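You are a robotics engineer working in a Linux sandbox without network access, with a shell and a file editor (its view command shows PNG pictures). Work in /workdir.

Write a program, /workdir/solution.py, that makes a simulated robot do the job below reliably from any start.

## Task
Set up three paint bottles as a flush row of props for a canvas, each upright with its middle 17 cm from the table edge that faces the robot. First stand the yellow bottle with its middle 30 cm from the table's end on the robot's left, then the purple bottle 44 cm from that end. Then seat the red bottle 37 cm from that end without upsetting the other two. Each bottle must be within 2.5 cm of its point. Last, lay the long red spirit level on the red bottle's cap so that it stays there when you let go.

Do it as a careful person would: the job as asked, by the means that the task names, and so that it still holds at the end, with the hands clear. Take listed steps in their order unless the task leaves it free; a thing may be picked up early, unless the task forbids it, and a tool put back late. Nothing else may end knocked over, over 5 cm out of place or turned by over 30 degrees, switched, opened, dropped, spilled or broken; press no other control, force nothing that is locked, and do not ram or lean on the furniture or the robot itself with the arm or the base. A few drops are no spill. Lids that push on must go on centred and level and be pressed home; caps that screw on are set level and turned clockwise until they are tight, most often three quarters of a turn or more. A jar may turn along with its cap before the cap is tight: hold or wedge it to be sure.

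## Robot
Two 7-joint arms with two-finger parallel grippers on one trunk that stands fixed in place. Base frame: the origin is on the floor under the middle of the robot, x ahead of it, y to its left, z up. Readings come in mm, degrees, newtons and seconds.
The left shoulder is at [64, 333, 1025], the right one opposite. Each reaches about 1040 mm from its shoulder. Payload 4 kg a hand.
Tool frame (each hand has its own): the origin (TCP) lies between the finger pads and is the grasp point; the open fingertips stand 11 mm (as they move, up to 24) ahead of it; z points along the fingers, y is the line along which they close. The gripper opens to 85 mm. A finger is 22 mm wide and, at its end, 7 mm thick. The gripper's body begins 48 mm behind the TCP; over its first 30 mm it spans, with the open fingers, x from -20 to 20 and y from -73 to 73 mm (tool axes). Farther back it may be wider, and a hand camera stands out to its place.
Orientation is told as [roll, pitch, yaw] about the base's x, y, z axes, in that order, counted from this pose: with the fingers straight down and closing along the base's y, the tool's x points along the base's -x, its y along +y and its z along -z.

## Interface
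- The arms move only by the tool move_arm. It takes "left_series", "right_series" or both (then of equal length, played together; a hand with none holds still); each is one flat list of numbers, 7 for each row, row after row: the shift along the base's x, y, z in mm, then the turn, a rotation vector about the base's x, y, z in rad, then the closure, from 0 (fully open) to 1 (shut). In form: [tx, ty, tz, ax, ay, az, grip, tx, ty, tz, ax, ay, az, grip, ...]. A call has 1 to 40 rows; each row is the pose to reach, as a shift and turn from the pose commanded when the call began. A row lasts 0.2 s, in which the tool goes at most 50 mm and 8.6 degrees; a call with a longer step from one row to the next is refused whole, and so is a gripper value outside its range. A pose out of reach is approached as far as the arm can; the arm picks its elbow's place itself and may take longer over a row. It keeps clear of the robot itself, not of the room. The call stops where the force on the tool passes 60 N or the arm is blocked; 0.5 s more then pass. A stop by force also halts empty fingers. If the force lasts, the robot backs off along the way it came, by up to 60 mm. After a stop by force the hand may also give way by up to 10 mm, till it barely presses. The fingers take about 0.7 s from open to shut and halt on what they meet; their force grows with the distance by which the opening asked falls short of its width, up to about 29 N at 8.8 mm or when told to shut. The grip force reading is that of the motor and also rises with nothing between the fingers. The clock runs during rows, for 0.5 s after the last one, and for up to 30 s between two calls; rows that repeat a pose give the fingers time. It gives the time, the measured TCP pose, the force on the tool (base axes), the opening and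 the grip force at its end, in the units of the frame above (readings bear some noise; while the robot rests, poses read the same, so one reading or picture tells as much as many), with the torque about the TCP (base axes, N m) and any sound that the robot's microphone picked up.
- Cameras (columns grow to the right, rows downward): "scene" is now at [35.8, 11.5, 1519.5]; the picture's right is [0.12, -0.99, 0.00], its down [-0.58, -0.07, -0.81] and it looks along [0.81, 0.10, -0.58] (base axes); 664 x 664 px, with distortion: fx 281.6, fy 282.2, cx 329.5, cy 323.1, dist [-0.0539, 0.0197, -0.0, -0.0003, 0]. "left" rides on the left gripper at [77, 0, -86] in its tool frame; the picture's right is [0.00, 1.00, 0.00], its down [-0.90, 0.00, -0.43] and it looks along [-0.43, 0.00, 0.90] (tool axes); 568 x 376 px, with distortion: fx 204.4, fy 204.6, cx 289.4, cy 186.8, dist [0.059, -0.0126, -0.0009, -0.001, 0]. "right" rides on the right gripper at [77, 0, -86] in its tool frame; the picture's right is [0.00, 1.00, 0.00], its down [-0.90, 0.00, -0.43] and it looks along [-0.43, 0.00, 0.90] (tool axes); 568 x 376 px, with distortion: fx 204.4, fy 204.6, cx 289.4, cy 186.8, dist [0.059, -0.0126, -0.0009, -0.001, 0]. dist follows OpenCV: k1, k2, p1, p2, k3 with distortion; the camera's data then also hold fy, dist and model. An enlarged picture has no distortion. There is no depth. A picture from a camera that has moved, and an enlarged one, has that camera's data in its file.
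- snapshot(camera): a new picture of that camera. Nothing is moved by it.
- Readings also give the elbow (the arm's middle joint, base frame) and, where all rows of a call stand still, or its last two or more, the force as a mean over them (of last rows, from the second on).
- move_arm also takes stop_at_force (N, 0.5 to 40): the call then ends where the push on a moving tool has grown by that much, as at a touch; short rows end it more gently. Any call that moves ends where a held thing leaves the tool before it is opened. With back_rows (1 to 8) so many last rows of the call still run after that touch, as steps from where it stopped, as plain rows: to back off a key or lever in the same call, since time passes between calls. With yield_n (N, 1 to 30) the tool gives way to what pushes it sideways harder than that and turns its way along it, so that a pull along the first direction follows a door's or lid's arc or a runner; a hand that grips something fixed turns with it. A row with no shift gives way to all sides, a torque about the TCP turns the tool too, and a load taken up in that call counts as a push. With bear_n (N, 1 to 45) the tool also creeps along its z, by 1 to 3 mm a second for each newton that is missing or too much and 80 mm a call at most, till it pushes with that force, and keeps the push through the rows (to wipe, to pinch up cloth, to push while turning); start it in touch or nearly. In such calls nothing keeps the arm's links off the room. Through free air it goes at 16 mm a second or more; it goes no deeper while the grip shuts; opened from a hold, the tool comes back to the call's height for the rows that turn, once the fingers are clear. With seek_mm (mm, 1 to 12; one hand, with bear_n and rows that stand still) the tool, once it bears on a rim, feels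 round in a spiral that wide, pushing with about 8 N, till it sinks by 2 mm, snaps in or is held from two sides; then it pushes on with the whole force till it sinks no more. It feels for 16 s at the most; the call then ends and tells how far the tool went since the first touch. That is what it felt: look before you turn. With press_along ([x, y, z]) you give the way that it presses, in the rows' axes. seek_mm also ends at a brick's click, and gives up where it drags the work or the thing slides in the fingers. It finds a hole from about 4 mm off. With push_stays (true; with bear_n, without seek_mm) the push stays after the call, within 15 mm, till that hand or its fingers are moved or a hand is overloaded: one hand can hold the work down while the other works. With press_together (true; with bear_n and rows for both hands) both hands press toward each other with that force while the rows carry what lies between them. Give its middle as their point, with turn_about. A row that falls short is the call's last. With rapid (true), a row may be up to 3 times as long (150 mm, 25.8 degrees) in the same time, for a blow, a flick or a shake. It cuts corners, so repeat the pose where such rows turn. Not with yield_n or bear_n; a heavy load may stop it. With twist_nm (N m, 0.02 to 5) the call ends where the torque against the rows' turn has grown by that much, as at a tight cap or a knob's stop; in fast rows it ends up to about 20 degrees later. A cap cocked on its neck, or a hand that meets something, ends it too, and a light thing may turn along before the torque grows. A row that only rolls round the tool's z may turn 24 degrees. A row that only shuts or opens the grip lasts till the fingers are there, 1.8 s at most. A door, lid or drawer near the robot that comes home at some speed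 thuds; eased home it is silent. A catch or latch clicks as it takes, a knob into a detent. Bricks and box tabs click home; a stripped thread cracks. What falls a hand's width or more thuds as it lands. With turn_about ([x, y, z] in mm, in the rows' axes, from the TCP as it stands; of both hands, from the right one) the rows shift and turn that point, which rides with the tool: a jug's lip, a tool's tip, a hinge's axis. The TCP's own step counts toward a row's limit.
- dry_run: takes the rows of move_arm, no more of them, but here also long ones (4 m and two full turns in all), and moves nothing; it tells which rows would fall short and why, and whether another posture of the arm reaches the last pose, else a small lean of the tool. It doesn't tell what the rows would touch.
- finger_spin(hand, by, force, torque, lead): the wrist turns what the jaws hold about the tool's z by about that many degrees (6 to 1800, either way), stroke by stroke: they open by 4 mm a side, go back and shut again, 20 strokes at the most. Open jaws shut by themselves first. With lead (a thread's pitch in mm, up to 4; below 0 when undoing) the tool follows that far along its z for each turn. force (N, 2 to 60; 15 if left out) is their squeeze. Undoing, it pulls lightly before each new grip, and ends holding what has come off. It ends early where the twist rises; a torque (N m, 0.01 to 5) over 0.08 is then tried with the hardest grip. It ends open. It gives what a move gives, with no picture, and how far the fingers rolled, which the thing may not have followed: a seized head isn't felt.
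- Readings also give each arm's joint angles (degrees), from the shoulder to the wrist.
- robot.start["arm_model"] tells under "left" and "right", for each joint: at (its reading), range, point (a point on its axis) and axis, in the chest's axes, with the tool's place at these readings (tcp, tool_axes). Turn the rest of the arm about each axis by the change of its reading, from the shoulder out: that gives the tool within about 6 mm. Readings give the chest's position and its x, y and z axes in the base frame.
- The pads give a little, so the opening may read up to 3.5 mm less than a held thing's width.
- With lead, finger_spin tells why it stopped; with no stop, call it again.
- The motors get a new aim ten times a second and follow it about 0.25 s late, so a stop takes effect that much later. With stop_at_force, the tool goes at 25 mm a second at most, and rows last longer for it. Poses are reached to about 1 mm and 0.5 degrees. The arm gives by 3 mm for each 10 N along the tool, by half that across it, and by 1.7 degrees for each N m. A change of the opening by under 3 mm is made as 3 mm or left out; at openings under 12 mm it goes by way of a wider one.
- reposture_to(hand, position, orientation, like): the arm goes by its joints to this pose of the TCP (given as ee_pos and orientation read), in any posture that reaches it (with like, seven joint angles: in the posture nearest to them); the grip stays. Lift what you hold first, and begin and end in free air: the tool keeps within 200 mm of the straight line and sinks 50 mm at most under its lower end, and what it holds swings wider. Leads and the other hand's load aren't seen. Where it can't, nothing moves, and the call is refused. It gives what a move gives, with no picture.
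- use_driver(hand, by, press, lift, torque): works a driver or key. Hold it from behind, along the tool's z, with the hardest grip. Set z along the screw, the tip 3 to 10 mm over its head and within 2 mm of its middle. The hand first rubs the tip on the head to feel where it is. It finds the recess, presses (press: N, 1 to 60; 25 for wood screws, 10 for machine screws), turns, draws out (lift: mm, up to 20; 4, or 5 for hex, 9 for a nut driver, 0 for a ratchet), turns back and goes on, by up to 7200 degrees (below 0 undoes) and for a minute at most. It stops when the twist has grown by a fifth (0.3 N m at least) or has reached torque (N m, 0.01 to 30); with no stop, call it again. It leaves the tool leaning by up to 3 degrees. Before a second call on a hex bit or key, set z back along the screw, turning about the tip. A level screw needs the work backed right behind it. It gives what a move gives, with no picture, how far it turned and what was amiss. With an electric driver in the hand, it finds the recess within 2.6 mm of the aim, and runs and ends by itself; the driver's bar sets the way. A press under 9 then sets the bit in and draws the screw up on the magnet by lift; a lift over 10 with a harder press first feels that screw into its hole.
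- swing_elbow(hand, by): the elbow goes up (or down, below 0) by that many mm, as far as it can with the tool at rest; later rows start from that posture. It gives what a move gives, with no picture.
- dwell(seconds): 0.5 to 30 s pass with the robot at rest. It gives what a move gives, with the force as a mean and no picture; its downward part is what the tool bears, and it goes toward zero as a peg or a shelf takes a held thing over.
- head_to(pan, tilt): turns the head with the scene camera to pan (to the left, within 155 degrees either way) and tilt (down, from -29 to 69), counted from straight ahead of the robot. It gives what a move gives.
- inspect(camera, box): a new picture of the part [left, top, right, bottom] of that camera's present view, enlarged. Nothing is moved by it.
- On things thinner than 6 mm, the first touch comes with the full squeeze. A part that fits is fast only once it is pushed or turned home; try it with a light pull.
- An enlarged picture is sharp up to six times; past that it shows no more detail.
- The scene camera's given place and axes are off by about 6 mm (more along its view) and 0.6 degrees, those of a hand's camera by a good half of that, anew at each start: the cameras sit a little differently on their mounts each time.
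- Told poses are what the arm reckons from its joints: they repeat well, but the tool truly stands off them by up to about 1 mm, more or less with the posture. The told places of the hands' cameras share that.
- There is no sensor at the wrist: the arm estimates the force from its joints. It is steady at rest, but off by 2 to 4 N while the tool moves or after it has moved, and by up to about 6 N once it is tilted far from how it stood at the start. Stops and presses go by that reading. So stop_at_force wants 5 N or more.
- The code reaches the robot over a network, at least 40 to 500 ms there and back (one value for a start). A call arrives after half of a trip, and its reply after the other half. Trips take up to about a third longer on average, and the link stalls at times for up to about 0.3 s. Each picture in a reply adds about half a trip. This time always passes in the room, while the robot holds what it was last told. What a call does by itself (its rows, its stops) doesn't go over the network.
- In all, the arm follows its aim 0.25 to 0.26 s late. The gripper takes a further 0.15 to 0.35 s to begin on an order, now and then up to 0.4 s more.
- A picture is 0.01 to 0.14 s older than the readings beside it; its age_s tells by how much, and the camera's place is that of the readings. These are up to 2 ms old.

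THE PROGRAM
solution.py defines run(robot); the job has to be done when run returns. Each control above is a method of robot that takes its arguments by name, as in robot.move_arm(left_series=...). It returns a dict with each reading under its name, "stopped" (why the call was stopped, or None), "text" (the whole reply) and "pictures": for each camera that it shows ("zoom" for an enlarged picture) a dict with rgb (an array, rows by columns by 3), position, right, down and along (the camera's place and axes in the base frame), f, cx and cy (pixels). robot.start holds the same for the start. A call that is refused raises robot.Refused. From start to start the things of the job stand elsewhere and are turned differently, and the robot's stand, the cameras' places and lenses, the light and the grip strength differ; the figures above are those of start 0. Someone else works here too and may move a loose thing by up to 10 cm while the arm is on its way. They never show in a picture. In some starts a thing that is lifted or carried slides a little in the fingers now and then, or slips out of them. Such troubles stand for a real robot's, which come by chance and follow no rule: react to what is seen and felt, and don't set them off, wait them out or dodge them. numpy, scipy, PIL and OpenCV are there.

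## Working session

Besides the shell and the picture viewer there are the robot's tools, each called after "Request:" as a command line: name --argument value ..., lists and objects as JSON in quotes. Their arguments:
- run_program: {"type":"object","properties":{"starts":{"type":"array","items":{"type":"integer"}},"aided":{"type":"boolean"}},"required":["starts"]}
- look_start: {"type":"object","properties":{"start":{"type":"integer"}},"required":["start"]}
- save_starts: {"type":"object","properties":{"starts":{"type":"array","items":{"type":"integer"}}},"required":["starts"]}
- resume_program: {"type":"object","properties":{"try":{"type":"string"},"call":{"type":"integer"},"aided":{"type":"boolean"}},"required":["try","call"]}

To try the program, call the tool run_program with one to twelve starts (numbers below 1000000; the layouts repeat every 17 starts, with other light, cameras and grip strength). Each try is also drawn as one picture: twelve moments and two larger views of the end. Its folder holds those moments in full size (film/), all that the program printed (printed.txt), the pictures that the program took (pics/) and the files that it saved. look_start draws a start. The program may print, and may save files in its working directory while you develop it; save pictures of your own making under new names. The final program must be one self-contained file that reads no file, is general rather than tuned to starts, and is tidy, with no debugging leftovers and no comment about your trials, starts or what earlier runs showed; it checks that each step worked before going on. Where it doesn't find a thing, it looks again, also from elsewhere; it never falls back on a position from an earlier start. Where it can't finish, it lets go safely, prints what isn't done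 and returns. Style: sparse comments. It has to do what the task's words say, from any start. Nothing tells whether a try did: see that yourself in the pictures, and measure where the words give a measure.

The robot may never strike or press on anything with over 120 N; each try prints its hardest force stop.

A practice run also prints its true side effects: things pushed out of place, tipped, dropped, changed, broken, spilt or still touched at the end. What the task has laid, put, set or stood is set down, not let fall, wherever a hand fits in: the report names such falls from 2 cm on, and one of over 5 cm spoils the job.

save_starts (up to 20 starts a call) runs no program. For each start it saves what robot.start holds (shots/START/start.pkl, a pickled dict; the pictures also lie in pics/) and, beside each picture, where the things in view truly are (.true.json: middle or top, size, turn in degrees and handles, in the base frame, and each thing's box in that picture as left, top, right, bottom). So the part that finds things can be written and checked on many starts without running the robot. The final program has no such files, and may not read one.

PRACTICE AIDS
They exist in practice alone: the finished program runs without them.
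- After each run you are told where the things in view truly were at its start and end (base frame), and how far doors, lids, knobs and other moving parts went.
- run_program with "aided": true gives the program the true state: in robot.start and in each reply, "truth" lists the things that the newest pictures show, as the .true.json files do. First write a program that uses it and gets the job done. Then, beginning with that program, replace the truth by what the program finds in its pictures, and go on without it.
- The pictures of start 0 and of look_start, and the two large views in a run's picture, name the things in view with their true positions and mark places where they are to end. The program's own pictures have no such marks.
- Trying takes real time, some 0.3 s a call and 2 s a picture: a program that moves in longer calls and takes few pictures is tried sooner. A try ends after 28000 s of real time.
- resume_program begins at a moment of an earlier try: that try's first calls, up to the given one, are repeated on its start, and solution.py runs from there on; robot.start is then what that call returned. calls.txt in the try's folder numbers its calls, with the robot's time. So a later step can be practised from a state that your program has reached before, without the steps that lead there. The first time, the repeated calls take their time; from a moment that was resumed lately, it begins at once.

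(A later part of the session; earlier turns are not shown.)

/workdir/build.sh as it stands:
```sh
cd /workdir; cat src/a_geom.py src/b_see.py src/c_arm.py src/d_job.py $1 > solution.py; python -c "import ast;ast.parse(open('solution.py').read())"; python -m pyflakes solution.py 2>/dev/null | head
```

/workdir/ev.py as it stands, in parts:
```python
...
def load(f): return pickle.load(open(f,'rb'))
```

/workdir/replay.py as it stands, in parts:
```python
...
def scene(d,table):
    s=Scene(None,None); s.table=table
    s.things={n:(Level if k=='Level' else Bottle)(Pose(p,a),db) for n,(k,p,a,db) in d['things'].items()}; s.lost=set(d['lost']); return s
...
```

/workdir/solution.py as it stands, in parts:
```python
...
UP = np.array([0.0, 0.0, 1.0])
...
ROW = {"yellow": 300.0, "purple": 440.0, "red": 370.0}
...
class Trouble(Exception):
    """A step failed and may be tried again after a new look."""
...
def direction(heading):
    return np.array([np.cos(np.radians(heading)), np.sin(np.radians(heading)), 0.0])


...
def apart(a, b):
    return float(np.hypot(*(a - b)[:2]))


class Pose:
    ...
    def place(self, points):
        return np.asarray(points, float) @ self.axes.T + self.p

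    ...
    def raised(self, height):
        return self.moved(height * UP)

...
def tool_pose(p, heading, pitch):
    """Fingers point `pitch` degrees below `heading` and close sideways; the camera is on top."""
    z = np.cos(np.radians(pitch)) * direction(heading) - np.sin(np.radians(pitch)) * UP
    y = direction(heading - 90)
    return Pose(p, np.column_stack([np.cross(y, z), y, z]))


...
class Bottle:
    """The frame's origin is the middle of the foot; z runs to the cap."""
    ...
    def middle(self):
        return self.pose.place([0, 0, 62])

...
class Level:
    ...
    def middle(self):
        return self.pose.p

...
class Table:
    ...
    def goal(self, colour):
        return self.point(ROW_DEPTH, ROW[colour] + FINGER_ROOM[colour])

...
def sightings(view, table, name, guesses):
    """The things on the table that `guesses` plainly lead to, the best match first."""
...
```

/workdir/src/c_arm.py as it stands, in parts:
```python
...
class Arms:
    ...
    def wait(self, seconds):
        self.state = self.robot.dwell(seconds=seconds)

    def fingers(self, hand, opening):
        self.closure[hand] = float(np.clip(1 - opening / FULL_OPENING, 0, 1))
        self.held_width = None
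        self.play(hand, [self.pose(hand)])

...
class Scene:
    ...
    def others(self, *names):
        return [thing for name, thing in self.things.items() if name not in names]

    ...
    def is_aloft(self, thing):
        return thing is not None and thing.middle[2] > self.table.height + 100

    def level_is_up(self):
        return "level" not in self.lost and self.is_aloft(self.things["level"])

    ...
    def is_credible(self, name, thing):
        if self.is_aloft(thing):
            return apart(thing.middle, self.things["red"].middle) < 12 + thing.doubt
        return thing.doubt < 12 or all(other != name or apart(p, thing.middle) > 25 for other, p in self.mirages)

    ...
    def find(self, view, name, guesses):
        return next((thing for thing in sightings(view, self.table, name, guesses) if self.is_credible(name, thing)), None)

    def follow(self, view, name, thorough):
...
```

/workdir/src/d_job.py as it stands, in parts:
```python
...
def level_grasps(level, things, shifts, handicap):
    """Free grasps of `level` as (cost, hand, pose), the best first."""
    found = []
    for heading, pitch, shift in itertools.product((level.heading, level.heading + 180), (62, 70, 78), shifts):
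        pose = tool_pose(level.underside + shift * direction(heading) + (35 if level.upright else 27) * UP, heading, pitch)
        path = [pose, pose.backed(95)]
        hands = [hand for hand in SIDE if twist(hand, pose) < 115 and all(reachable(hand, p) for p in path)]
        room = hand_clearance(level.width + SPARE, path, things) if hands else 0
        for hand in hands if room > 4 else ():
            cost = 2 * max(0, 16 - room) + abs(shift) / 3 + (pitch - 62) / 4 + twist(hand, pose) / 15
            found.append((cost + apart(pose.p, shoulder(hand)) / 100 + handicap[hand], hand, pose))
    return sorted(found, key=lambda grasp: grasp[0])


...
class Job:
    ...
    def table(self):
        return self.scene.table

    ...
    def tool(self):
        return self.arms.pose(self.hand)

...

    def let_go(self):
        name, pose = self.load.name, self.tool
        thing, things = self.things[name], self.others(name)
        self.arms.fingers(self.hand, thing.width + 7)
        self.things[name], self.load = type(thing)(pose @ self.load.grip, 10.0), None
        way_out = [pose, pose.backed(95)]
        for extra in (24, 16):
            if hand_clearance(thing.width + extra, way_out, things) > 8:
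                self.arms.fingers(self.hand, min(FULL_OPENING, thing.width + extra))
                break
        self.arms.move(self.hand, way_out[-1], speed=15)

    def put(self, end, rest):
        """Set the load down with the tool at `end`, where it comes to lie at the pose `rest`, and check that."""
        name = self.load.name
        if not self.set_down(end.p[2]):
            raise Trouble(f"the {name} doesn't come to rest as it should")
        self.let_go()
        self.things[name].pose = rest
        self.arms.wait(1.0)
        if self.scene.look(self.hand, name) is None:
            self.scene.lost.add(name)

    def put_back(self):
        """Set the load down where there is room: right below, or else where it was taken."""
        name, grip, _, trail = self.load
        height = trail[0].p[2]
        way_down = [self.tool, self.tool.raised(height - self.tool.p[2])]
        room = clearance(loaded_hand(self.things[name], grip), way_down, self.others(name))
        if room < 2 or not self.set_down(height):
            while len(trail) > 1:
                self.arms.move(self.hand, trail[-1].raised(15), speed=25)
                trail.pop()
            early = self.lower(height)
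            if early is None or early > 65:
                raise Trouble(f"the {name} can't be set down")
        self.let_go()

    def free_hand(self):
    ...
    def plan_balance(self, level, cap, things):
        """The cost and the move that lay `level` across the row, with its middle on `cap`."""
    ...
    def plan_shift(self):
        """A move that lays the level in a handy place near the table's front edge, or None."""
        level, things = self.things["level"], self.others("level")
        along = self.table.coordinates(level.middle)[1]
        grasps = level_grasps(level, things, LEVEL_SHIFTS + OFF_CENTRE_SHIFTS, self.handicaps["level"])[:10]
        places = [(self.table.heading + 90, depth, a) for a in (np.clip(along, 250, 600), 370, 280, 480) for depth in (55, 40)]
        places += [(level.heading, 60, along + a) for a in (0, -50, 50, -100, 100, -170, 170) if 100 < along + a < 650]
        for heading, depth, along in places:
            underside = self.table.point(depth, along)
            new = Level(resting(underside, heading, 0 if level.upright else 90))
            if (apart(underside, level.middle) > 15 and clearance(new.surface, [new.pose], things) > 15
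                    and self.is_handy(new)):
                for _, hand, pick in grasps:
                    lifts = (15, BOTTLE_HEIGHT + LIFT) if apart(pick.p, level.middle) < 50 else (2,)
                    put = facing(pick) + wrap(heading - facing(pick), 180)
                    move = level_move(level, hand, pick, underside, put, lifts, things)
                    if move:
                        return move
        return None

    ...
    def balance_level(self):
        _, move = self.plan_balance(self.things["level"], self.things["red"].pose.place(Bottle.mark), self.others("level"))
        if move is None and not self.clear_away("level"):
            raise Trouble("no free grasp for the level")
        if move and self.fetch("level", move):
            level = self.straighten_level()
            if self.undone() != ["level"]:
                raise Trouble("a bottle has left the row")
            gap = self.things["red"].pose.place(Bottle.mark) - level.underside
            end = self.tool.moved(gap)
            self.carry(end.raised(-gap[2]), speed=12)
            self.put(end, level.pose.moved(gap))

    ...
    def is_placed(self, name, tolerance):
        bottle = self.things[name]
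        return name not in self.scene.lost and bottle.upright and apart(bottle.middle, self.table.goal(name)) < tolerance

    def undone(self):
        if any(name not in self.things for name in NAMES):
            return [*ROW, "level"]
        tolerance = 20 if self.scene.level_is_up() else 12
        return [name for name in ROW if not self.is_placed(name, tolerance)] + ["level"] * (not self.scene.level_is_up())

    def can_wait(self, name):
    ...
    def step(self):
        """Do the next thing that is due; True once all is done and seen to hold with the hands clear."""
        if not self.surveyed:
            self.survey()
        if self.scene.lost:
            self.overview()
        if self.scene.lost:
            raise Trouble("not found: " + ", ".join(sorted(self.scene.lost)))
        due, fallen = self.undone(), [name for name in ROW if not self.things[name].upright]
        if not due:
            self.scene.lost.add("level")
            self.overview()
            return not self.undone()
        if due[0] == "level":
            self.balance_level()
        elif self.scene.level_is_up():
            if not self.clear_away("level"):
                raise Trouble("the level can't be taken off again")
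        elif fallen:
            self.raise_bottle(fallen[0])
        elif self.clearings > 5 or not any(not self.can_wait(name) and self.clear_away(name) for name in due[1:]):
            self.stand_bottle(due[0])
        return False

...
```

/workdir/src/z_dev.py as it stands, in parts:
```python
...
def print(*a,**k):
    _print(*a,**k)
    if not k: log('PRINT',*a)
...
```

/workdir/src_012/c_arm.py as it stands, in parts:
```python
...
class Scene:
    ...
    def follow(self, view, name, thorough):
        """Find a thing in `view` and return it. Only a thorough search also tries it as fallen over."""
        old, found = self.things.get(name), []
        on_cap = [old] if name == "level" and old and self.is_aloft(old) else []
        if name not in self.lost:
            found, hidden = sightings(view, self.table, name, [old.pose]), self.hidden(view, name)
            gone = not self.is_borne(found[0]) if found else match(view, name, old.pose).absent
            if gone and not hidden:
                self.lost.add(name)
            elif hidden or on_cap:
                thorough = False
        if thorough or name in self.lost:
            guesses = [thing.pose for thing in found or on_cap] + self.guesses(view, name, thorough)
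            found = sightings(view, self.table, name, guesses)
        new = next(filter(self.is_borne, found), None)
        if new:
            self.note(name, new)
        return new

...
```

```bash
cd /workdir && python - <<'E'
s=open('src/d_job.py').read()
s=s.replace('''    def let_go(self):
        name, pose = self.load.name, self.tool
        thing, things = self.things[name], self.others(name)
        self.arms.fingers(self.hand, thing.width + 7)
        self.things[name], self.load = type(thing)(pose @ self.load.grip, 10.0), None
''','''    def let_go(self, rest):
        """Open the fingers and back away from the load, which stays at the pose `rest`."""
        name, pose = self.load.name, self.tool
        thing, things = self.things[name], self.others(name)
        self.arms.fingers(self.hand, thing.width + 7)
        self.things[name], self.load = type(thing)(rest, 10.0), None
''')
s=s.replace('''        self.let_go()
        self.things[name].pose = rest
        self.arms.wait(1.0)
''','''        self.let_go(rest)
        self.arms.wait(1.0)
''')
s=s.replace('''                raise Trouble(f"the {name} can't be set down")
        self.let_go()
''','''                raise Trouble(f"the {name} can't be set down")
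        self.let_go(self.tool.raised(height - self.tool.p[2]) @ grip)
''')
open('src/d_job.py','w').write(s)
s=open('src/c_arm.py').read()
s=s.replace("return thing is not None and thing.middle[2] > self.table.height + 100","return isinstance(thing, Level) and thing.middle[2] > self.table.height + 100")
open('src/c_arm.py','w').write(s)
E
sh build.sh src/z_dev.py; grep -n "let_go" solution.py; (export OMP_NUM_THREADS=1; timeout 500 python fake.py plain 1 | cut -c1-250)
```

```text
1078:    def let_go(self, rest):
1096:        self.let_go(rest)
1114:        self.let_go(self.tool.raised(height - self.tool.p[2]) @ grip)
17 of 17
```

Request:
resume_program --try "012_start30" --call 128 --aided true

```text
start 30: the program ran to its end; ended at 597 s after 175 calls; force stops 0; side effects: none; picture: runs/018_start30/film.png
truly, at the start (base frame, mm): yellow paint bottle middle [682.0, 220.0, 961.0], turned -90.0 degrees; island front edge top [605.0, -360.0, 900.0], turned -90.0 degrees; violet paint bottle middle [696.0, -139.0, 961.0], turned -164.0 degrees; red paint bottle middle [906.0, 66.0, 961.0], turned 83.0 degrees; spirit level middle [572.0, 0.0, 926.0], turned -90.0 degrees; lid middle [906.0, 66.0, 1018.0], turned 83.0 degrees; lid middle [696.0, -139.0, 1018.0], turned -164.0 degrees
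truly, at the end (base frame, mm): yellow paint bottle middle [651.0, 80.0, 961.0], turned -94.0 degrees; island front edge top [605.0, -360.0, 900.0], turned -90.0 degrees; violet paint bottle middle [649.0, -73.0, 961.0], turned -140.0 degrees; red paint bottle middle [651.0, 4.0, 961.0], turned -70.0 degrees; spirit level middle [653.0, 2.0, 1037.0], turned -180.0 degrees; green rag middle [814.0, -704.0, 1007.0], its own corners [[902.0, -690.0, 911.0], [722.0, -707.0, 922.0], [739.0, -708.0, 962.0], [868.0, -733.0, 988.0]], 10% lying open
truly, parts that move: left island drawer slides from 0 (shut) to 400 (open) mm: 0 at the start, 0 to 0 on the way, 0 at the end
Trouble: it slipped out of the fingers
The three bottles stand and the level lies on the red cap.
```

Request:
run_program --starts '[30,32,33,40,27,34,36,38]' --aided true

```text
start 30: the program ran to its end; ended at 251 s after 123 calls; force stops 0; side effects: none; picture: runs/019_start30/film.png
truly, at the start (base frame, mm): yellow paint bottle middle [682.0, 220.0, 961.0], turned -90.0 degrees; island front edge top [605.0, -360.0, 900.0], turned -90.0 degrees; violet paint bottle middle [696.0, -139.0, 961.0], turned -164.0 degrees; red paint bottle middle [906.0, 66.0, 961.0], turned 83.0 degrees; spirit level middle [572.0, 0.0, 926.0], turned -90.0 degrees; lid middle [906.0, 66.0, 1018.0], turned 83.0 degrees; lid middle [696.0, -139.0, 1018.0], turned -164.0 degrees
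truly, at the end (base frame, mm): yellow paint bottle middle [651.0, 80.0, 961.0], turned -94.0 degrees; island front edge top [605.0, -360.0, 900.0], turned -90.0 degrees; violet paint bottle middle [651.0, -72.0, 961.0], turned -167.0 degrees; red paint bottle middle [651.0, 3.0, 961.0], turned 56.0 degrees; spirit level middle [652.0, 3.0, 1052.0], turned -179.0 degrees; lid middle [651.0, 3.0, 1018.0], turned 56.0 degrees; green rag middle [814.0, -704.0, 1007.0], its own corners [[902.0, -690.0, 911.0], [722.0, -707.0, 922.0], [739.0, -708.0, 962.0], [868.0, -733.0, 988.0]], 10% lying open
truly, parts that move: left island drawer slides from 0 (shut) to 400 (open) mm: 0 at the start, 0 to 0 on the way, 0 at the end
The three bottles stand and the level lies on the red cap.

start 32: the program ran to its end; ended at 204 s after 100 calls; force stops 0; side effects: none; picture: runs/019_start32/film.png
truly, at the start (base frame, mm): yellow paint bottle middle [562.0, 270.0, 961.0], turned -90.0 degrees; island front edge top [555.0, -310.0, 900.0], turned -90.0 degrees; violet paint bottle middle [633.0, -115.0, 961.0], turned -103.0 degrees; red paint bottle middle [742.0, 54.0, 961.0], turned -116.0 degrees; spirit level middle [491.0, -39.0, 926.0], turned 96.0 degrees; lid middle [742.0, 54.0, 1018.0], turned -116.0 degrees; lid middle [562.0, 270.0, 1018.0], turned -90.0 degrees; lid middle [633.0, -115.0, 1018.0], turned -103.0 degrees; lid middle [662.0, -270.0, 1018.0], turned -90.0 degrees; lid middle [727.0, 370.0, 1018.0], turned -47.0 degrees; plastic cup middle [722.0, 272.0, 947.0], turned -90.0 degrees; green paint bottle middle [662.0, -270.0, 961.0], turned -90.0 degrees; blue paint bottle middle [727.0, 370.0, 961.0], turned -47.0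 degrees
truly, at the end (base frame, mm): yellow paint bottle middle [597.0, 126.0, 961.0], turned -77.0 degrees; island front edge top [555.0, -310.0, 900.0], turned -90.0 degrees; violet paint bottle middle [598.0, -25.0, 961.0], turned -110.0 degrees; red paint bottle middle [597.0, 50.0, 961.0], turned -98.0 degrees; spirit level middle [600.0, 51.0, 1052.0], turned 180.0 degrees; lid middle [597.0, 50.0, 1018.0], turned -98.0 degrees; green rag middle [764.0, -654.0, 1007.0], its own corners [[852.0, -640.0, 911.0], [672.0, -657.0, 922.0], [689.0, -658.0, 962.0], [818.0, -683.0, 988.0]], 10% lying open; lid middle [727.0, 370.0, 1018.0], turned -47.0 degrees; rag box flap middle [821.0, -737.0, 1112.0], turned to 0.0 degrees (shut 0.0, open 88.0); cardboard rag box middle [760.0, -737.0, 986.0], turned -90.0 degrees; lid middle [662.0, -270.0, 1018.0], turned -90.0 degrees; used large cup middle [806.0, -530.0, 960.0], turned -90.0 degrees; blue paint bottle middle [727.0, 370.0, 961.0], turned -47.0 degrees
truly, parts that move: rag box flap turns from 0 (shut) to 88 (open) degrees: 0 at the start, 0 to 0 on the way, 0 at the end; left island drawer slides from 0 (shut) to 400 (open) mm: 0 at the start, 0 to 0 on the way, 0 at the end
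The three bottles stand and the level lies on the red cap.

start 33: the program ran to its end; ended at 256 s after 123 calls; force stops 0; side effects: none; picture: runs/019_start33/film.png
truly, at the start (base frame, mm): yellow paint bottle middle [708.0, 220.0, 961.0], turned -90.0 degrees; island front edge top [605.0, -360.0, 900.0], turned -90.0 degrees; violet paint bottle middle [671.0, -292.0, 961.0], turned -15.0 degrees; red paint bottle middle [911.0, -13.0, 961.0], turned -160.0 degrees; spirit level middle [598.0, 0.0, 926.0], turned -90.0 degrees; lid middle [911.0, -13.0, 1018.0], turned -160.0 degrees; lid middle [671.0, -292.0, 1018.0], turned -15.0 degrees
truly, at the end (base frame, mm): yellow paint bottle middle [650.0, 76.0, 961.0], turned -89.0 degrees; island front edge top [605.0, -360.0, 900.0], turned -90.0 degrees; violet paint bottle middle [652.0, -74.0, 961.0], turned -1.0 degrees; red paint bottle middle [651.0, 2.0, 961.0], turned 179.0 degrees; spirit level middle [652.0, 4.0, 1052.0], turned 0.0 degrees; lid middle [651.0, 2.0, 1018.0], turned 179.0 degrees; green rag middle [814.0, -704.0, 1007.0], its own corners [[902.0, -690.0, 911.0], [722.0, -707.0, 922.0], [739.0, -708.0, 962.0], [868.0, -733.0, 988.0]], 10% lying open
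truly, parts that move: left island drawer slides from 0 (shut) to 400 (open) mm: 0 at the start, 0 to 0 on the way, 0 at the end
The three bottles stand and the level lies on the red cap.

start 40: the program ran to its end; ended at 327 s after 167 calls; force stops 0; side effects: none; picture: runs/019_start40/film.png
truly, at the start (base frame, mm): yellow paint bottle middle [653.0, 270.0, 961.0], turned -90.0 degrees; island front edge top [555.0, -310.0, 900.0], turned -90.0 degrees; violet paint bottle middle [649.0, -206.0, 961.0], turned 93.0 degrees; red paint bottle middle [868.0, 28.0, 961.0], turned -8.0 degrees; spirit level middle [493.0, 251.0, 926.0], turned -78.0 degrees; lid middle [868.0, 28.0, 1018.0], turned -8.0 degrees; lid middle [649.0, -206.0, 1018.0], turned 93.0 degrees
truly, at the end (base frame, mm): yellow paint bottle middle [601.0, 127.0, 961.0], turned -81.0 degrees; island front edge top [555.0, -310.0, 900.0], turned -90.0 degrees; violet paint bottle middle [602.0, -25.0, 961.0], turned 92.0 degrees; red paint bottle middle [603.0, 51.0, 961.0], turned -36.0 degrees; spirit level middle [602.0, 52.0, 1052.0], turned -180.0 degrees; lid middle [603.0, 51.0, 1018.0], turned -36.0 degrees; green rag middle [764.0, -654.0, 1007.0], its own corners [[852.0, -640.0, 911.0], [672.0, -657.0, 922.0], [689.0, -658.0, 962.0], [818.0, -683.0, 988.0]], 10% lying open; rag box flap middle [821.0, -737.0, 1112.0], turned to 0.0 degrees (shut 0.0, open 88.0); cardboard rag box middle [760.0, -737.0, 986.0], turned -90.0 degrees; used large cup middle [806.0, -530.0, 960.0], turned -90.0 degrees
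truly, parts that move: rag box flap turns from 0 (shut) to 88 (open) degrees: 0 at the start, 0 to 0 on the way, 0 at the end; left island drawer slides from 0 (shut) to 400 (open) mm: 0 at the start, 0 to 0 on the way, 0 at the end
Trouble: the yellow slid in the fingers
Trouble: the yellow slid in the fingers
Trouble: it slipped out of the fingers
The three bottles stand and the level lies on the red cap.

start 27: the program ran to its end; ended at 255 s after 125 calls; force stops 0; side effects: none; picture: runs/019_start27/film.png
truly, at the start (base frame, mm): yellow paint bottle middle [683.0, 220.0, 961.0], turned -90.0 degrees; island front edge top [605.0, -360.0, 900.0], turned -90.0 degrees; violet paint bottle middle [671.0, -253.0, 961.0], turned 84.0 degrees; red paint bottle middle [893.0, -29.0, 961.0], turned -17.0 degrees; spirit level middle [522.0, -60.0, 926.0], turned 95.0 degrees; lid middle [893.0, -29.0, 1018.0], turned -17.0 degrees; lid middle [671.0, -253.0, 1018.0], turned 84.0 degrees
truly, at the end (base frame, mm): yellow paint bottle middle [651.0, 76.0, 961.0], turned -89.0 degrees; island front edge top [605.0, -360.0, 900.0], turned -90.0 degrees; violet paint bottle middle [652.0, -77.0, 961.0], turned 91.0 degrees; red paint bottle middle [651.0, 0.0, 961.0], turned -37.0 degrees; spirit level middle [651.0, 3.0, 1052.0], turned 180.0 degrees; lid middle [651.0, 0.0, 1018.0], turned -37.0 degrees; green rag middle [814.0, -704.0, 1007.0], its own corners [[902.0, -690.0, 911.0], [722.0, -707.0, 922.0], [739.0, -708.0, 962.0], [868.0, -733.0, 988.0]], 10% lying open
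truly, parts that move: left island drawer slides from 0 (shut) to 400 (open) mm: 0 at the start, 0 to 0 on the way, 0 at the end
Trouble: the yellow slid in the fingers
The three bottles stand and the level lies on the red cap.

start 34: the program ran to its end; ended at 224 s after 106 calls; force stops 0; side effects: none; picture: runs/019_start34/film.png
truly, at the start (base frame, mm): yellow paint bottle middle [754.0, 270.0, 961.0], turned -90.0 degrees; island front edge top [655.0, -310.0, 900.0], turned -90.0 degrees; violet paint bottle middle [709.0, -87.0, 961.0], turned -67.0 degrees; red paint bottle middle [927.0, -4.0, 961.0], turned 61.0 degrees; spirit level middle [592.0, 114.0, 926.0], turned 99.0 degrees; lid middle [927.0, -4.0, 1018.0], turned 61.0 degrees; lid middle [709.0, -87.0, 1018.0], turned -67.0 degrees
truly, at the end (base frame, mm): yellow paint bottle middle [700.0, 130.0, 961.0], turned -92.0 degrees; island front edge top [655.0, -310.0, 900.0], turned -90.0 degrees; violet paint bottle middle [701.0, -23.0, 961.0], turned -68.0 degrees; red paint bottle middle [702.0, 53.0, 961.0], turned 41.0 degrees; spirit level middle [703.0, 52.0, 1052.0], turned 180.0 degrees; lid middle [702.0, 53.0, 1018.0], turned 41.0 degrees
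truly, parts that move: left island drawer slides from 0 (shut) to 400 (open) mm: 0 at the start, 0 to 0 on the way, 0 at the end
Trouble: the purple slid in the fingers
The three bottles stand and the level lies on the red cap.

start 36: the program ran to its end; ended at 205 s after 101 calls; force stops 0; side effects: none; picture: runs/019_start36/film.png
truly, at the start (base frame, mm): yellow paint bottle middle [664.0, 220.0, 961.0], turned -90.0 degrees; island front edge top [655.0, -360.0, 900.0], turned -90.0 degrees; violet paint bottle middle [623.0, -241.0, 961.0], turned -100.0 degrees; red paint bottle middle [862.0, 24.0, 961.0], turned 65.0 degrees; spirit level middle [554.0, 0.0, 926.0], turned -90.0 degrees; lid middle [862.0, 24.0, 1018.0], turned 65.0 degrees; lid middle [623.0, -241.0, 1018.0], turned -100.0 degrees
truly, at the end (base frame, mm): yellow paint bottle middle [698.0, 80.0, 961.0], turned -93.0 degrees; island front edge top [655.0, -360.0, 900.0], turned -90.0 degrees; violet paint bottle middle [698.0, -72.0, 961.0], turned -95.0 degrees; red paint bottle middle [699.0, 4.0, 961.0], turned 48.0 degrees; spirit level middle [700.0, 5.0, 1052.0], turned 0.0 degrees; lid middle [699.0, 4.0, 1018.0], turned 48.0 degrees
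truly, parts that move: left island drawer slides from 0 (shut) to 400 (open) mm: 0 at the start, 0 to 0 on the way, 0 at the end
The three bottles stand and the level lies on the red cap.

start 38: the program ran to its end; ended at 237 s after 124 calls; force stops 0; side effects: none; picture: runs/019_start38/film.png
truly, at the start (base frame, mm): yellow paint bottle middle [744.0, 220.0, 961.0], turned -90.0 degrees; island front edge top [655.0, -360.0, 900.0], turned -90.0 degrees; violet paint bottle middle [680.0, -181.0, 961.0], turned -122.0 degrees; red paint bottle middle [868.0, 6.0, 961.0], turned -37.0 degrees; spirit level middle [746.0, 144.0, 926.0], turned 0.0 degrees; lid middle [868.0, 6.0, 1018.0], turned -37.0 degrees; lid middle [680.0, -181.0, 1018.0], turned -122.0 degrees
truly, at the end (base frame, mm): yellow paint bottle middle [700.0, 76.0, 961.0], turned -94.0 degrees; island front edge top [655.0, -360.0, 900.0], turned -90.0 degrees; violet paint bottle middle [700.0, -75.0, 961.0], turned -121.0 degrees; red paint bottle middle [699.0, 1.0, 961.0], turned -60.0 degrees; spirit level middle [700.0, 1.0, 1052.0], turned 0.0 degrees; lid middle [699.0, 1.0, 1018.0], turned -60.0 degrees
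truly, parts that move: left island drawer slides from 0 (shut) to 400 (open) mm: 0 at the start, 0 to 0 on the way, 0 at the end
The three bottles stand and the level lies on the red cap.
```

```bash
cd /workdir && grep -n -B9 -A12 "slipped out" runs/019_start40/log.txt | cut -c1-170; cat > chk.py <<'E'
import sys,glob,re,os
for r in sorted(sum((glob.glob(a) for a in sys.argv[1:]),[])):
    print(r, os.listdir(r)[:0], open(r+'/printed.txt').read().strip().split('\n'))
E
ls runs/019_start40 | head -20
```

```text
236-131 snapshot left
237-      see level thorough ([493.9, 248.8, 926.0], 'up', 4)  belief [493.9, 248.8, 926.0]
238-132 move_arm left 261.9 [493.8, 249.0, 935.0] [0.1, 28.4, 102.3] w 44.5 F [0.8, 0.6, 1.8] J [-23, 25, -19, 106, -27, 50, 101]  
239->> take ['level']
240-133 move_arm left 263.8 [493.7, 249.3, 935.3] [0.0, 28.4, 102.2] w 22.0 F [0.1, 1.0, 1.8] J [-23, 25, -19, 106, -27, 50, 101]  
241-      T level [494.0, 251.0, 926.0] -78.0 0
242-134 snapshot left
243-135 move_arm left 266.1 [493.7, 249.6, 980.3] [0.1, 28.4, 102.3] w 0.0 F [0.9, 0.7, 0.9] J [-23, 21, -19, 102, -26, 57, 97] stopped in row 4 (left hand): the held thi
244-      T level [493.0, 252.0, 926.0] -77.0 0
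245:PRINT Trouble: it slipped out of the fingers
246->> free_hand []
247-136 dwell left 267.8 [493.6, 249.5, 980.1] [0.1, 28.4, 102.3] w 0.0 F [0.8, 0.7, 0.9] J [-23, 21, -19, 102, -26, 57, 97]  
248->> overview []
249-137 move_arm left 269.6 [493.4, 249.4, 1140.6] [0.0, 28.3, 102.3] w 0.0 F [1.5, -0.4, 0.4] J [-23, 14, -18, 81, -24, 83, 85]  
250-138 move_arm left 274.0 [440.7, 600.3, 1209.3] [0.1, 25.1, -160.0] w 0.0 F [-0.8, 0.0, -0.5] J [-39, 4, 3, 78, -10, 75, 22]  
251-139 reposture_to left 275.0 [439.6, 600.2, 1210.3] [0.1, 25.2, -160.0] w 0.0 F [0.1, -0.2, -0.7] J [-39, 4, 3, 78, -10, 75, 22]  
252-141 inspect zoom
253-      see level thorough ([497.6, 252.7, 926.0], 'up', 22)  belief [497.6, 252.7, 926.0]
254-      see yellow thorough ([602.6, 126.5, 962.0], 'up', 23)  belief [602.3, 127.2, 962.0]
255-      see purple thorough ([602.9, -22.5, 962.0], 'up', 23)  belief [601.4, -25.0, 962.0]
256-      see red thorough ([602.6, 51.7, 962.0], 'up', 23)  belief [600.8, 51.2, 962.0]
257->> balance_level []
calls.txt
film
film.png
log.txt
pics
printed.txt
solution.py
v004.pkl
v006.pkl
v008.pkl
v010.pkl
v013.pkl
v016.pkl
v019.pkl
v021.pkl
v025.pkl
v033.pkl
v036.pkl
v039.pkl
v042.pkl
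```

View /workdir/runs/019_start40/film.png

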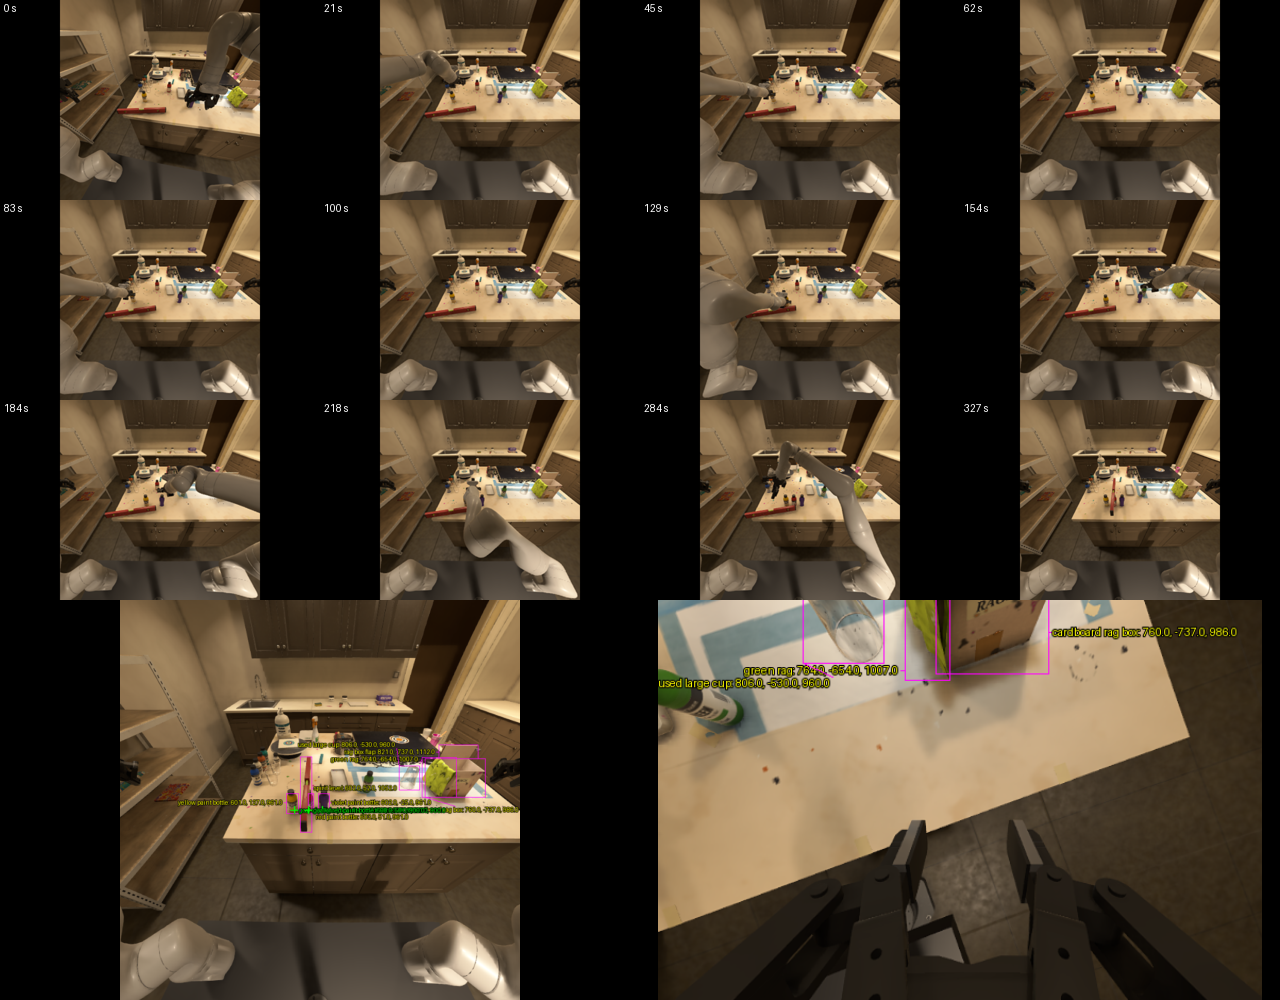

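```bash
cd /workdir && rm -rf src_019 && cp -r src src_019 && sh build.sh && awk 'length>120{print FILENAME":"FNR": "length}' src/[a-d]*.py; python - <<'E'
import re,ast
s=open('solution.py').read(); t=ast.parse(s)
names=[n.name for n in ast.walk(t) if isinstance(n,(ast.FunctionDef,ast.ClassDef))]+[x.id for n in t.body if isinstance(n,ast.Assign) for tg in n.targets for x in ast.walk(tg) if isinstance(x,ast.Name)]
print([n for n in set(names) if len(re.findall(r'\b'+n+r'\b',s))<2])
E
python -m pyflakes --version; python -m pycodestyle --version; grep -n "#" solution.py; wc solution.py
```

```text
src/c_arm.py:154: 123
src/d_job.py:70: 123
src/d_job.py:416: 127
src/d_job.py:441: 123
src/d_job.py:457: 121
src/d_job.py:463: 121
['run', '__matmul__']
301:# How well a thing at some pose explains a picture, and whether it is plainly there or plainly not.
768:        # From one viewpoint, the level on the cap can pass for one that lies farther off on the table.
811:# One pick and place: the opening to come in with, the tool's poses at both ends and the heights to carry at.
814:# `grip` is the thing's pose in the tool frame, `first_seen` the same as the hand's camera had it at the start;
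815:# `trail` lists the tool's poses since then.
912:    # Looking round
934:            # Two views agree on the table's end only at the right height; a small mismatch is camera error.
963:    # Moving the hands
1130:    # Bottles
1195:    # Level
1254:    # The order of work
 1335  7296 62348 solution.py
python3.13: No module named pyflakes
python3.13: No module named pycodestyle
```

```bash
cd /workdir && python - <<'E'
def sub(f,a,b):
    s=open(f).read(); assert s.count(a)==1,(f,a); open(f,'w').write(s.replace(a,b))
sub('src/c_arm.py','''        return next((thing for thing in sightings(view, self.table, name, guesses) if self.is_credible(name, thing)), None)
''','''        found = sightings(view, self.table, name, guesses)
        return next((thing for thing in found if self.is_credible(name, thing)), None)
''')
sub('src/d_job.py','''    found = []
    for heading, pitch, shift in itertools.product((level.heading, level.heading + 180), (62, 70, 78), shifts):
        pose = tool_pose(level.underside + shift * direction(heading) + (35 if level.upright else 27) * UP, heading, pitch)
''','''    found, centre = [], level.underside + (35 if level.upright else 27) * UP
    for heading, pitch, shift in itertools.product((level.heading, level.heading + 180), (62, 70, 78), shifts):
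        pose = tool_pose(centre + shift * direction(heading), heading, pitch)
''')
sub('src/d_job.py','''        places = [(self.table.heading + 90, depth, a) for a in (np.clip(along, 250, 600), 370, 280, 480) for depth in (55, 40)]
''','''        places = [(self.table.heading + 90, depth, a)
                  for a in (np.clip(along, 250, 600), 370, 280, 480) for depth in (55, 40)]
''')
sub('src/d_job.py','''        _, move = self.plan_balance(self.things["level"], self.things["red"].pose.place(Bottle.mark), self.others("level"))
''','''        cap = self.things["red"].pose.place(Bottle.mark)
        _, move = self.plan_balance(self.things["level"], cap, self.others("level"))
''')
sub('src/d_job.py','''        return name not in self.scene.lost and bottle.upright and apart(bottle.middle, self.table.goal(name)) < tolerance
''','''        error = apart(bottle.middle, self.table.goal(name))
        return name not in self.scene.lost and bottle.upright and error < tolerance
''')
sub('src/d_job.py','''        tolerance = 20 if self.scene.level_is_up() else 12
        return [name for name in ROW if not self.is_placed(name, tolerance)] + ["level"] * (not self.scene.level_is_up())
''','''        if self.scene.level_is_up():
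            return [name for name in ROW if not self.is_placed(name, 20)]
        return [name for name in ROW if not self.is_placed(name, 12)] + ["level"]
''')
E
sh build.sh; awk 'length>120{print FILENAME":"FNR": "length}' src/[a-d]*.py
cat > lint.py <<'E'
import ast,builtins,dis,types,re
src=open('solution.py').read(); ns={}; code=compile(src,'s','exec'); exec(code,ns)
def walk(c):
    yield c
    for k in c.co_consts:
        if isinstance(k,types.CodeType): yield from walk(k)
for c in walk(code):
    ins=list(dis.get_instructions(c))
    for i in ins:
        if i.opname=='LOAD_GLOBAL' and i.argval not in ns and not hasattr(builtins,i.argval): print('undefined',c.co_name,i.argval)
t=ast.parse(src)
for f in ast.walk(t):
    if isinstance(f,ast.FunctionDef):
        st={n.id for n in ast.walk(f) if isinstance(n,ast.Name) and isinstance(n.ctx,ast.Store)}|{a.arg for a in f.args.args}
        ld={n.id for n in ast.walk(f) if isinstance(n,ast.Name) and isinstance(n.ctx,ast.Load)}
        if st-ld-{'_','self'}: print('unused in',f.name,st-ld-{'_','self'})
attrs={n.attr for n in ast.walk(t) if isinstance(n,ast.Attribute) and isinstance(n.ctx,ast.Load)}
defs={n.name for n in ast.walk(t) if isinstance(n,ast.FunctionDef)}|{n.attr for n in ast.walk(t) if isinstance(n,ast.Attribute) and isinstance(n.ctx,ast.Store)}|{n.id for n in ast.walk(t) if isinstance(n,ast.Name) and isinstance(n.ctx,ast.Store)}
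import numpy,cv2,itertools
print('attrs not defined here:',sorted(a for a in attrs-defs if not any(hasattr(m,a) for m in (numpy,numpy.ndarray,numpy.linalg,cv2,itertools,dict,list,set,str,ns['Rotation']))))
print('stored never read:',{n.attr for n in ast.walk(t) if isinstance(n,ast.Attribute) and isinstance(n.ctx,ast.Store)}-attrs)
E
python lint.py; (export OMP_NUM_THREADS=1; timeout 550 python fake.py next 2 | cut -c1-250)
```

```text
attrs not defined here: ['Refused', 'absent', 'dry_run', 'dwell', 'head_to', 'inspect', 'move_arm', 'namedtuple', 'reposture_to', 'snapshot']
stored never read: set()
34 of 34
```

Request:
run_program --starts '[102,103,104,105,106,107,108,109,110]'

```text
start 102: the program ran to its end; ended at 231 s after 101 calls; force stops 0; side effects: none; picture: runs/020_start102/film.png
truly, at the start (base frame, mm): yellow paint bottle middle [754.0, 270.0, 961.0], turned -90.0 degrees; island front edge top [655.0, -310.0, 900.0], turned -90.0 degrees; violet paint bottle middle [709.0, -87.0, 961.0], turned -67.0 degrees; red paint bottle middle [927.0, -4.0, 961.0], turned 61.0 degrees; spirit level middle [592.0, 114.0, 926.0], turned 99.0 degrees; lid middle [927.0, -4.0, 1018.0], turned 61.0 degrees; lid middle [709.0, -87.0, 1018.0], turned -67.0 degrees
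truly, at the end (base frame, mm): yellow paint bottle middle [699.0, 128.0, 961.0], turned -92.0 degrees; island front edge top [655.0, -310.0, 900.0], turned -90.0 degrees; violet paint bottle middle [700.0, -24.0, 961.0], turned -74.0 degrees; red paint bottle middle [700.0, 52.0, 961.0], turned 41.0 degrees; spirit level middle [701.0, 50.0, 1052.0], turned 180.0 degrees; lid middle [700.0, 52.0, 1018.0], turned 41.0 degrees
truly, parts that move: left island drawer slides from 0 (shut) to 400 (open) mm: 0 at the start, 0 to 0 on the way, 0 at the end
The three bottles stand and the level lies on the red cap.

start 103: the program ran to its end; ended at 218 s after 100 calls; force stops 0; side effects: none; picture: runs/020_start103/film.png
truly, at the start (base frame, mm): yellow paint bottle middle [675.0, 270.0, 961.0], turned -90.0 degrees; island front edge top [655.0, -310.0, 900.0], turned -90.0 degrees; violet paint bottle middle [658.0, -175.0, 961.0], turned -157.0 degrees; red paint bottle middle [875.0, -9.0, 961.0], turned 17.0 degrees; spirit level middle [561.0, -45.0, 926.0], turned -87.0 degrees; lid middle [875.0, -9.0, 1018.0], turned 17.0 degrees; lid middle [658.0, -175.0, 1018.0], turned -157.0 degrees
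truly, at the end (base frame, mm): yellow paint bottle middle [701.0, 131.0, 961.0], turned -91.0 degrees; island front edge top [655.0, -310.0, 900.0], turned -90.0 degrees; violet paint bottle middle [702.0, -21.0, 961.0], turned -156.0 degrees; red paint bottle middle [702.0, 54.0, 961.0], turned -5.0 degrees; spirit level middle [703.0, 57.0, 1052.0], turned 0.0 degrees; lid middle [702.0, 54.0, 1018.0], turned -5.0 degrees
truly, parts that move: left island drawer slides from 0 (shut) to 400 (open) mm: 0 at the start, 0 to 0 on the way, 0 at the end
The three bottles stand and the level lies on the red cap.

start 104: the program ran to its end; ended at 204 s after 112 calls; force stops 0; side effects: none; picture: runs/020_start104/film.png
truly, at the start (base frame, mm): yellow paint bottle middle [664.0, 220.0, 961.0], turned -90.0 degrees; violet paint bottle middle [623.0, -241.0, 961.0], turned -100.0 degrees; red paint bottle middle [862.0, 24.0, 961.0], turned 65.0 degrees; spirit level middle [554.0, 0.0, 926.0], turned -90.0 degrees; lid middle [862.0, 24.0, 1018.0], turned 65.0 degrees; lid middle [623.0, -241.0, 1018.0], turned -100.0 degrees
truly, at the end (base frame, mm): yellow paint bottle middle [697.0, 74.0, 961.0], turned -93.0 degrees; island front edge top [655.0, -360.0, 900.0], turned -90.0 degrees; violet paint bottle middle [698.0, -77.0, 961.0], turned -92.0 degrees; red paint bottle middle [696.0, -2.0, 961.0], turned 41.0 degrees; spirit level middle [701.0, 1.0, 1052.0], turned 0.0 degrees; lid middle [696.0, -2.0, 1018.0], turned 41.0 degrees
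truly, parts that move: left island drawer slides from 0 (shut) to 400 (open) mm: 0 at the start, 0 to 0 on the way, 0 at the end
Trouble: it slipped out of the fingers
The three bottles stand and the level lies on the red cap.

start 105: the program ran to its end; ended at 301 s after 140 calls; force stops 0; side effects: none; picture: runs/020_start105/film.png
truly, at the start (base frame, mm): yellow paint bottle middle [700.0, 192.0, 961.0], turned -90.0 degrees; island front edge top [655.0, -360.0, 900.0], turned -90.0 degrees; violet paint bottle middle [649.0, -238.0, 961.0], turned 44.0 degrees; red paint bottle middle [865.0, 17.0, 961.0], turned 150.0 degrees; spirit level middle [585.0, 127.0, 926.0], turned -76.0 degrees; lid middle [865.0, 17.0, 1018.0], turned 150.0 degrees; lid middle [649.0, -238.0, 1018.0], turned 44.0 degrees; lid middle [700.0, 192.0, 1018.0], turned -90.0 degrees
truly, at the end (base frame, mm): yellow paint bottle middle [700.0, 76.0, 961.0], turned -89.0 degrees; island front edge top [655.0, -360.0, 900.0], turned -90.0 degrees; violet paint bottle middle [700.0, -75.0, 961.0], turned 54.0 degrees; red paint bottle middle [701.0, 0.0, 961.0], turned 130.0 degrees; spirit level middle [703.0, 0.0, 1052.0], turned -180.0 degrees; lid middle [701.0, 0.0, 1018.0], turned 130.0 degrees
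truly, parts that move: left island drawer slides from 0 (shut) to 400 (open) mm: 0 at the start, 0 to 0 on the way, 0 at the end
Trouble: the yellow slid in the fingers
Trouble: it slipped out of the fingers
The three bottles stand and the level lies on the red cap.

start 106: the program ran to its end; ended at 210 s after 107 calls; force stops 0; side effects: none; picture: runs/020_start106/film.png
truly, at the start (base frame, mm): yellow paint bottle middle [744.0, 220.0, 961.0], turned -90.0 degrees; violet paint bottle middle [680.0, -181.0, 961.0], turned -122.0 degrees; red paint bottle middle [868.0, 6.0, 961.0], turned -37.0 degrees; spirit level middle [746.0, 144.0, 926.0], turned 0.0 degrees; lid middle [868.0, 6.0, 1018.0], turned -37.0 degrees; lid middle [680.0, -181.0, 1018.0], turned -122.0 degrees
truly, at the end (base frame, mm): yellow paint bottle middle [697.0, 75.0, 961.0], turned -94.0 degrees; island front edge top [655.0, -360.0, 900.0], turned -90.0 degrees; violet paint bottle middle [697.0, -75.0, 961.0], turned -121.0 degrees; red paint bottle middle [697.0, 0.0, 961.0], turned -60.0 degrees; spirit level middle [698.0, 1.0, 1052.0], turned -10.0 degrees; lid middle [697.0, 0.0, 1018.0], turned -60.0 degrees
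truly, parts that move: left island drawer slides from 0 (shut) to 400 (open) mm: 0 at the start, 0 to 0 on the way, 0 at the end
The three bottles stand and the level lies on the red cap.

start 107: the program ran to its end; ended at 194 s after 100 calls; force stops 0; side effects: none; picture: runs/020_start107/film.png
truly, at the start (base frame, mm): yellow paint bottle middle [615.0, 270.0, 961.0], turned -90.0 degrees; island front edge top [605.0, -310.0, 900.0], turned -90.0 degrees; violet paint bottle middle [591.0, -110.0, 961.0], turned 71.0 degrees; red paint bottle middle [791.0, -2.0, 961.0], turned 76.0 degrees; spirit level middle [505.0, 50.0, 926.0], turned -90.0 degrees; lid middle [791.0, -2.0, 1018.0], turned 76.0 degrees; lid middle [591.0, -110.0, 1018.0], turned 71.0 degrees; green paint bottle middle [715.0, -270.0, 961.0], turned -90.0 degrees
truly, at the end (base frame, mm): yellow paint bottle middle [651.0, 129.0, 961.0], turned -90.0 degrees; island front edge top [605.0, -310.0, 900.0], turned -90.0 degrees; violet paint bottle middle [653.0, -21.0, 961.0], turned 63.0 degrees; red paint bottle middle [653.0, 55.0, 961.0], turned 39.0 degrees; spirit level middle [654.0, 55.0, 1052.0], turned 0.0 degrees; lid middle [653.0, 55.0, 1018.0], turned 39.0 degrees; green rag middle [814.0, -654.0, 1007.0], its own corners [[902.0, -640.0, 911.0], [722.0, -657.0, 922.0], [739.0, -658.0, 962.0], [868.0, -683.0, 988.0]], 10% lying open
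truly, parts that move: left island drawer slides from 0 (shut) to 400 (open) mm: 0 at the start, 0 to 0 on the way, 0 at the end
The three bottles stand and the level lies on the red cap.

start 108: the program ran to its end; ended at 315 s after 127 calls; force stops 0; side effects: none; picture: runs/020_start108/film.png
truly, at the start (base frame, mm): yellow paint bottle middle [653.0, 270.0, 961.0], turned -90.0 degrees; island front edge top [555.0, -310.0, 900.0], turned -90.0 degrees; violet paint bottle middle [649.0, -206.0, 961.0], turned 93.0 degrees; red paint bottle middle [868.0, 28.0, 961.0], turned -8.0 degrees; spirit level middle [493.0, 251.0, 926.0], turned -78.0 degrees; lid middle [868.0, 28.0, 1018.0], turned -8.0 degrees; lid middle [649.0, -206.0, 1018.0], turned 93.0 degrees
truly, at the end (base frame, mm): yellow paint bottle middle [601.0, 130.0, 961.0], turned -90.0 degrees; island front edge top [555.0, -310.0, 900.0], turned -90.0 degrees; violet paint bottle middle [603.0, -22.0, 961.0], turned 94.0 degrees; red paint bottle middle [601.0, 54.0, 961.0], turned 9.0 degrees; spirit level middle [603.0, 53.0, 1052.0], turned 0.0 degrees; lid middle [601.0, 54.0, 1018.0], turned 9.0 degrees; green rag middle [764.0, -654.0, 1007.0], its own corners [[852.0, -640.0, 911.0], [672.0, -657.0, 922.0], [689.0, -658.0, 962.0], [818.0, -683.0, 988.0]], 10% lying open; rag box flap middle [821.0, -737.0, 1112.0], turned to 0.0 degrees (shut 0.0, open 88.0); cardboard rag box middle [760.0, -737.0, 986.0], turned -90.0 degrees; used large cup middle [806.0, -530.0, 960.0], turned -90.0 degrees
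truly, parts that move: rag box flap turns from 0 (shut) to 88 (open) degrees: 0 at the start, 0 to 0 on the way, 0 at the end; left island drawer slides from 0 (shut) to 400 (open) mm: 0 at the start, 0 to 0 on the way, 0 at the end
Trouble: the red slid in the fingers
The three bottles stand and the level lies on the red cap.

start 109: the program ran to its end; ended at 207 s after 103 calls; force stops 0; side effects: none; picture: runs/020_start109/film.png
truly, at the start (base frame, mm): yellow paint bottle middle [650.0, 240.0, 961.0], turned -90.0 degrees; violet paint bottle middle [607.0, -212.0, 961.0], turned 179.0 degrees; red paint bottle middle [830.0, 17.0, 961.0], turned -102.0 degrees; spirit level middle [520.0, -18.0, 926.0], turned -91.0 degrees; lid middle [830.0, 17.0, 1018.0], turned -102.0 degrees; lid middle [607.0, -212.0, 1018.0], turned 179.0 degrees
truly, at the end (base frame, mm): yellow paint bottle middle [652.0, 129.0, 961.0], turned -85.0 degrees; island front edge top [605.0, -310.0, 900.0], turned -90.0 degrees; violet paint bottle middle [648.0, -24.0, 961.0], turned 180.0 degrees; red paint bottle middle [649.0, 52.0, 961.0], turned -134.0 degrees; spirit level middle [649.0, 53.0, 1052.0], turned 180.0 degrees; lid middle [649.0, 52.0, 1018.0], turned -134.0 degrees; green rag middle [814.0, -654.0, 1007.0], its own corners [[902.0, -640.0, 911.0], [722.0, -657.0, 922.0], [739.0, -658.0, 962.0], [868.0, -683.0, 988.0]], 10% lying open
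truly, parts that move: left island drawer slides from 0 (shut) to 400 (open) mm: 0 at the start, 0 to 0 on the way, 0 at the end
The three bottles stand and the level lies on the red cap.

start 110: the program ran to its end; ended at 250 s after 126 calls; force stops 0; side effects: none; picture: runs/020_start110/film.png
truly, at the start (base frame, mm): yellow paint bottle middle [749.0, 220.0, 961.0], turned -90.0 degrees; island front edge top [655.0, -360.0, 900.0], turned -90.0 degrees; violet paint bottle middle [711.0, -235.0, 961.0], turned 81.0 degrees; red paint bottle middle [931.0, -7.0, 961.0], turned -93.0 degrees; spirit level middle [598.0, 49.0, 926.0], turned -87.0 degrees; lid middle [931.0, -7.0, 1018.0], turned -93.0 degrees; lid middle [711.0, -235.0, 1018.0], turned 81.0 degrees; lid middle [749.0, 220.0, 1018.0], turned -90.0 degrees
truly, at the end (base frame, mm): yellow paint bottle middle [699.0, 74.0, 961.0], turned -89.0 degrees; island front edge top [655.0, -360.0, 900.0], turned -90.0 degrees; violet paint bottle middle [698.0, -78.0, 961.0], turned 89.0 degrees; red paint bottle middle [699.0, -2.0, 961.0], turned -113.0 degrees; spirit level middle [697.0, -3.0, 1052.0], turned 0.0 degrees; lid middle [699.0, -2.0, 1018.0], turned -113.0 degrees
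truly, parts that move: left island drawer slides from 0 (shut) to 400 (open) mm: 0 at the start, 0 to 0 on the way, 0 at the end
Trouble: the yellow slid in the fingers
The three bottles stand and the level lies on the red cap.
```

```bash
cd /workdir; for s in 104 105; do echo "== $s"; grep -n -i -B3 -A2 "held thing\|left the" runs/020_start$s/calls.txt | cut -c1-220; done; head -5 runs/020_start104/calls.txt | cut -c1-200; ls runs/020_start104 runs/020_start104/pics | head -60
```

```text
== 104
== 105
1 8.6 s reposture_to
2 15.6 s reposture_to
3 16.7 s head_to
4 16.8 s inspect
5 21.3 s move_arm
runs/020_start104:
calls.txt
film
film.png
pics
printed.txt
solution.py

runs/020_start104/pics:
000_left.json
000_left.png
000_right.json
000_right.png
000_scene.json
000_scene.png
006_zoom.json
006_zoom.png
009_left.json
009_left.png
011_left.json
011_left.png
014_left.json
014_left.png
017_left.json
017_left.png
020_left.json
020_left.png
024_left.json
024_left.png
026_left.json
026_left.png
029_left.json
029_left.png
036_left.json
036_left.png
045_right.json
045_right.png
048_right.json
048_right.png
052_right.json
052_right.png
054_right.json
054_right.png
057_right.json
057_right.png
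064_right.json
064_right.png
069_right.json
069_right.png
073_right.json
073_right.png
077_right.json
077_right.png
079_right.json
079_right.png
081_right.json
081_right.png
084_right.json
084_right.png
090_right.json
```

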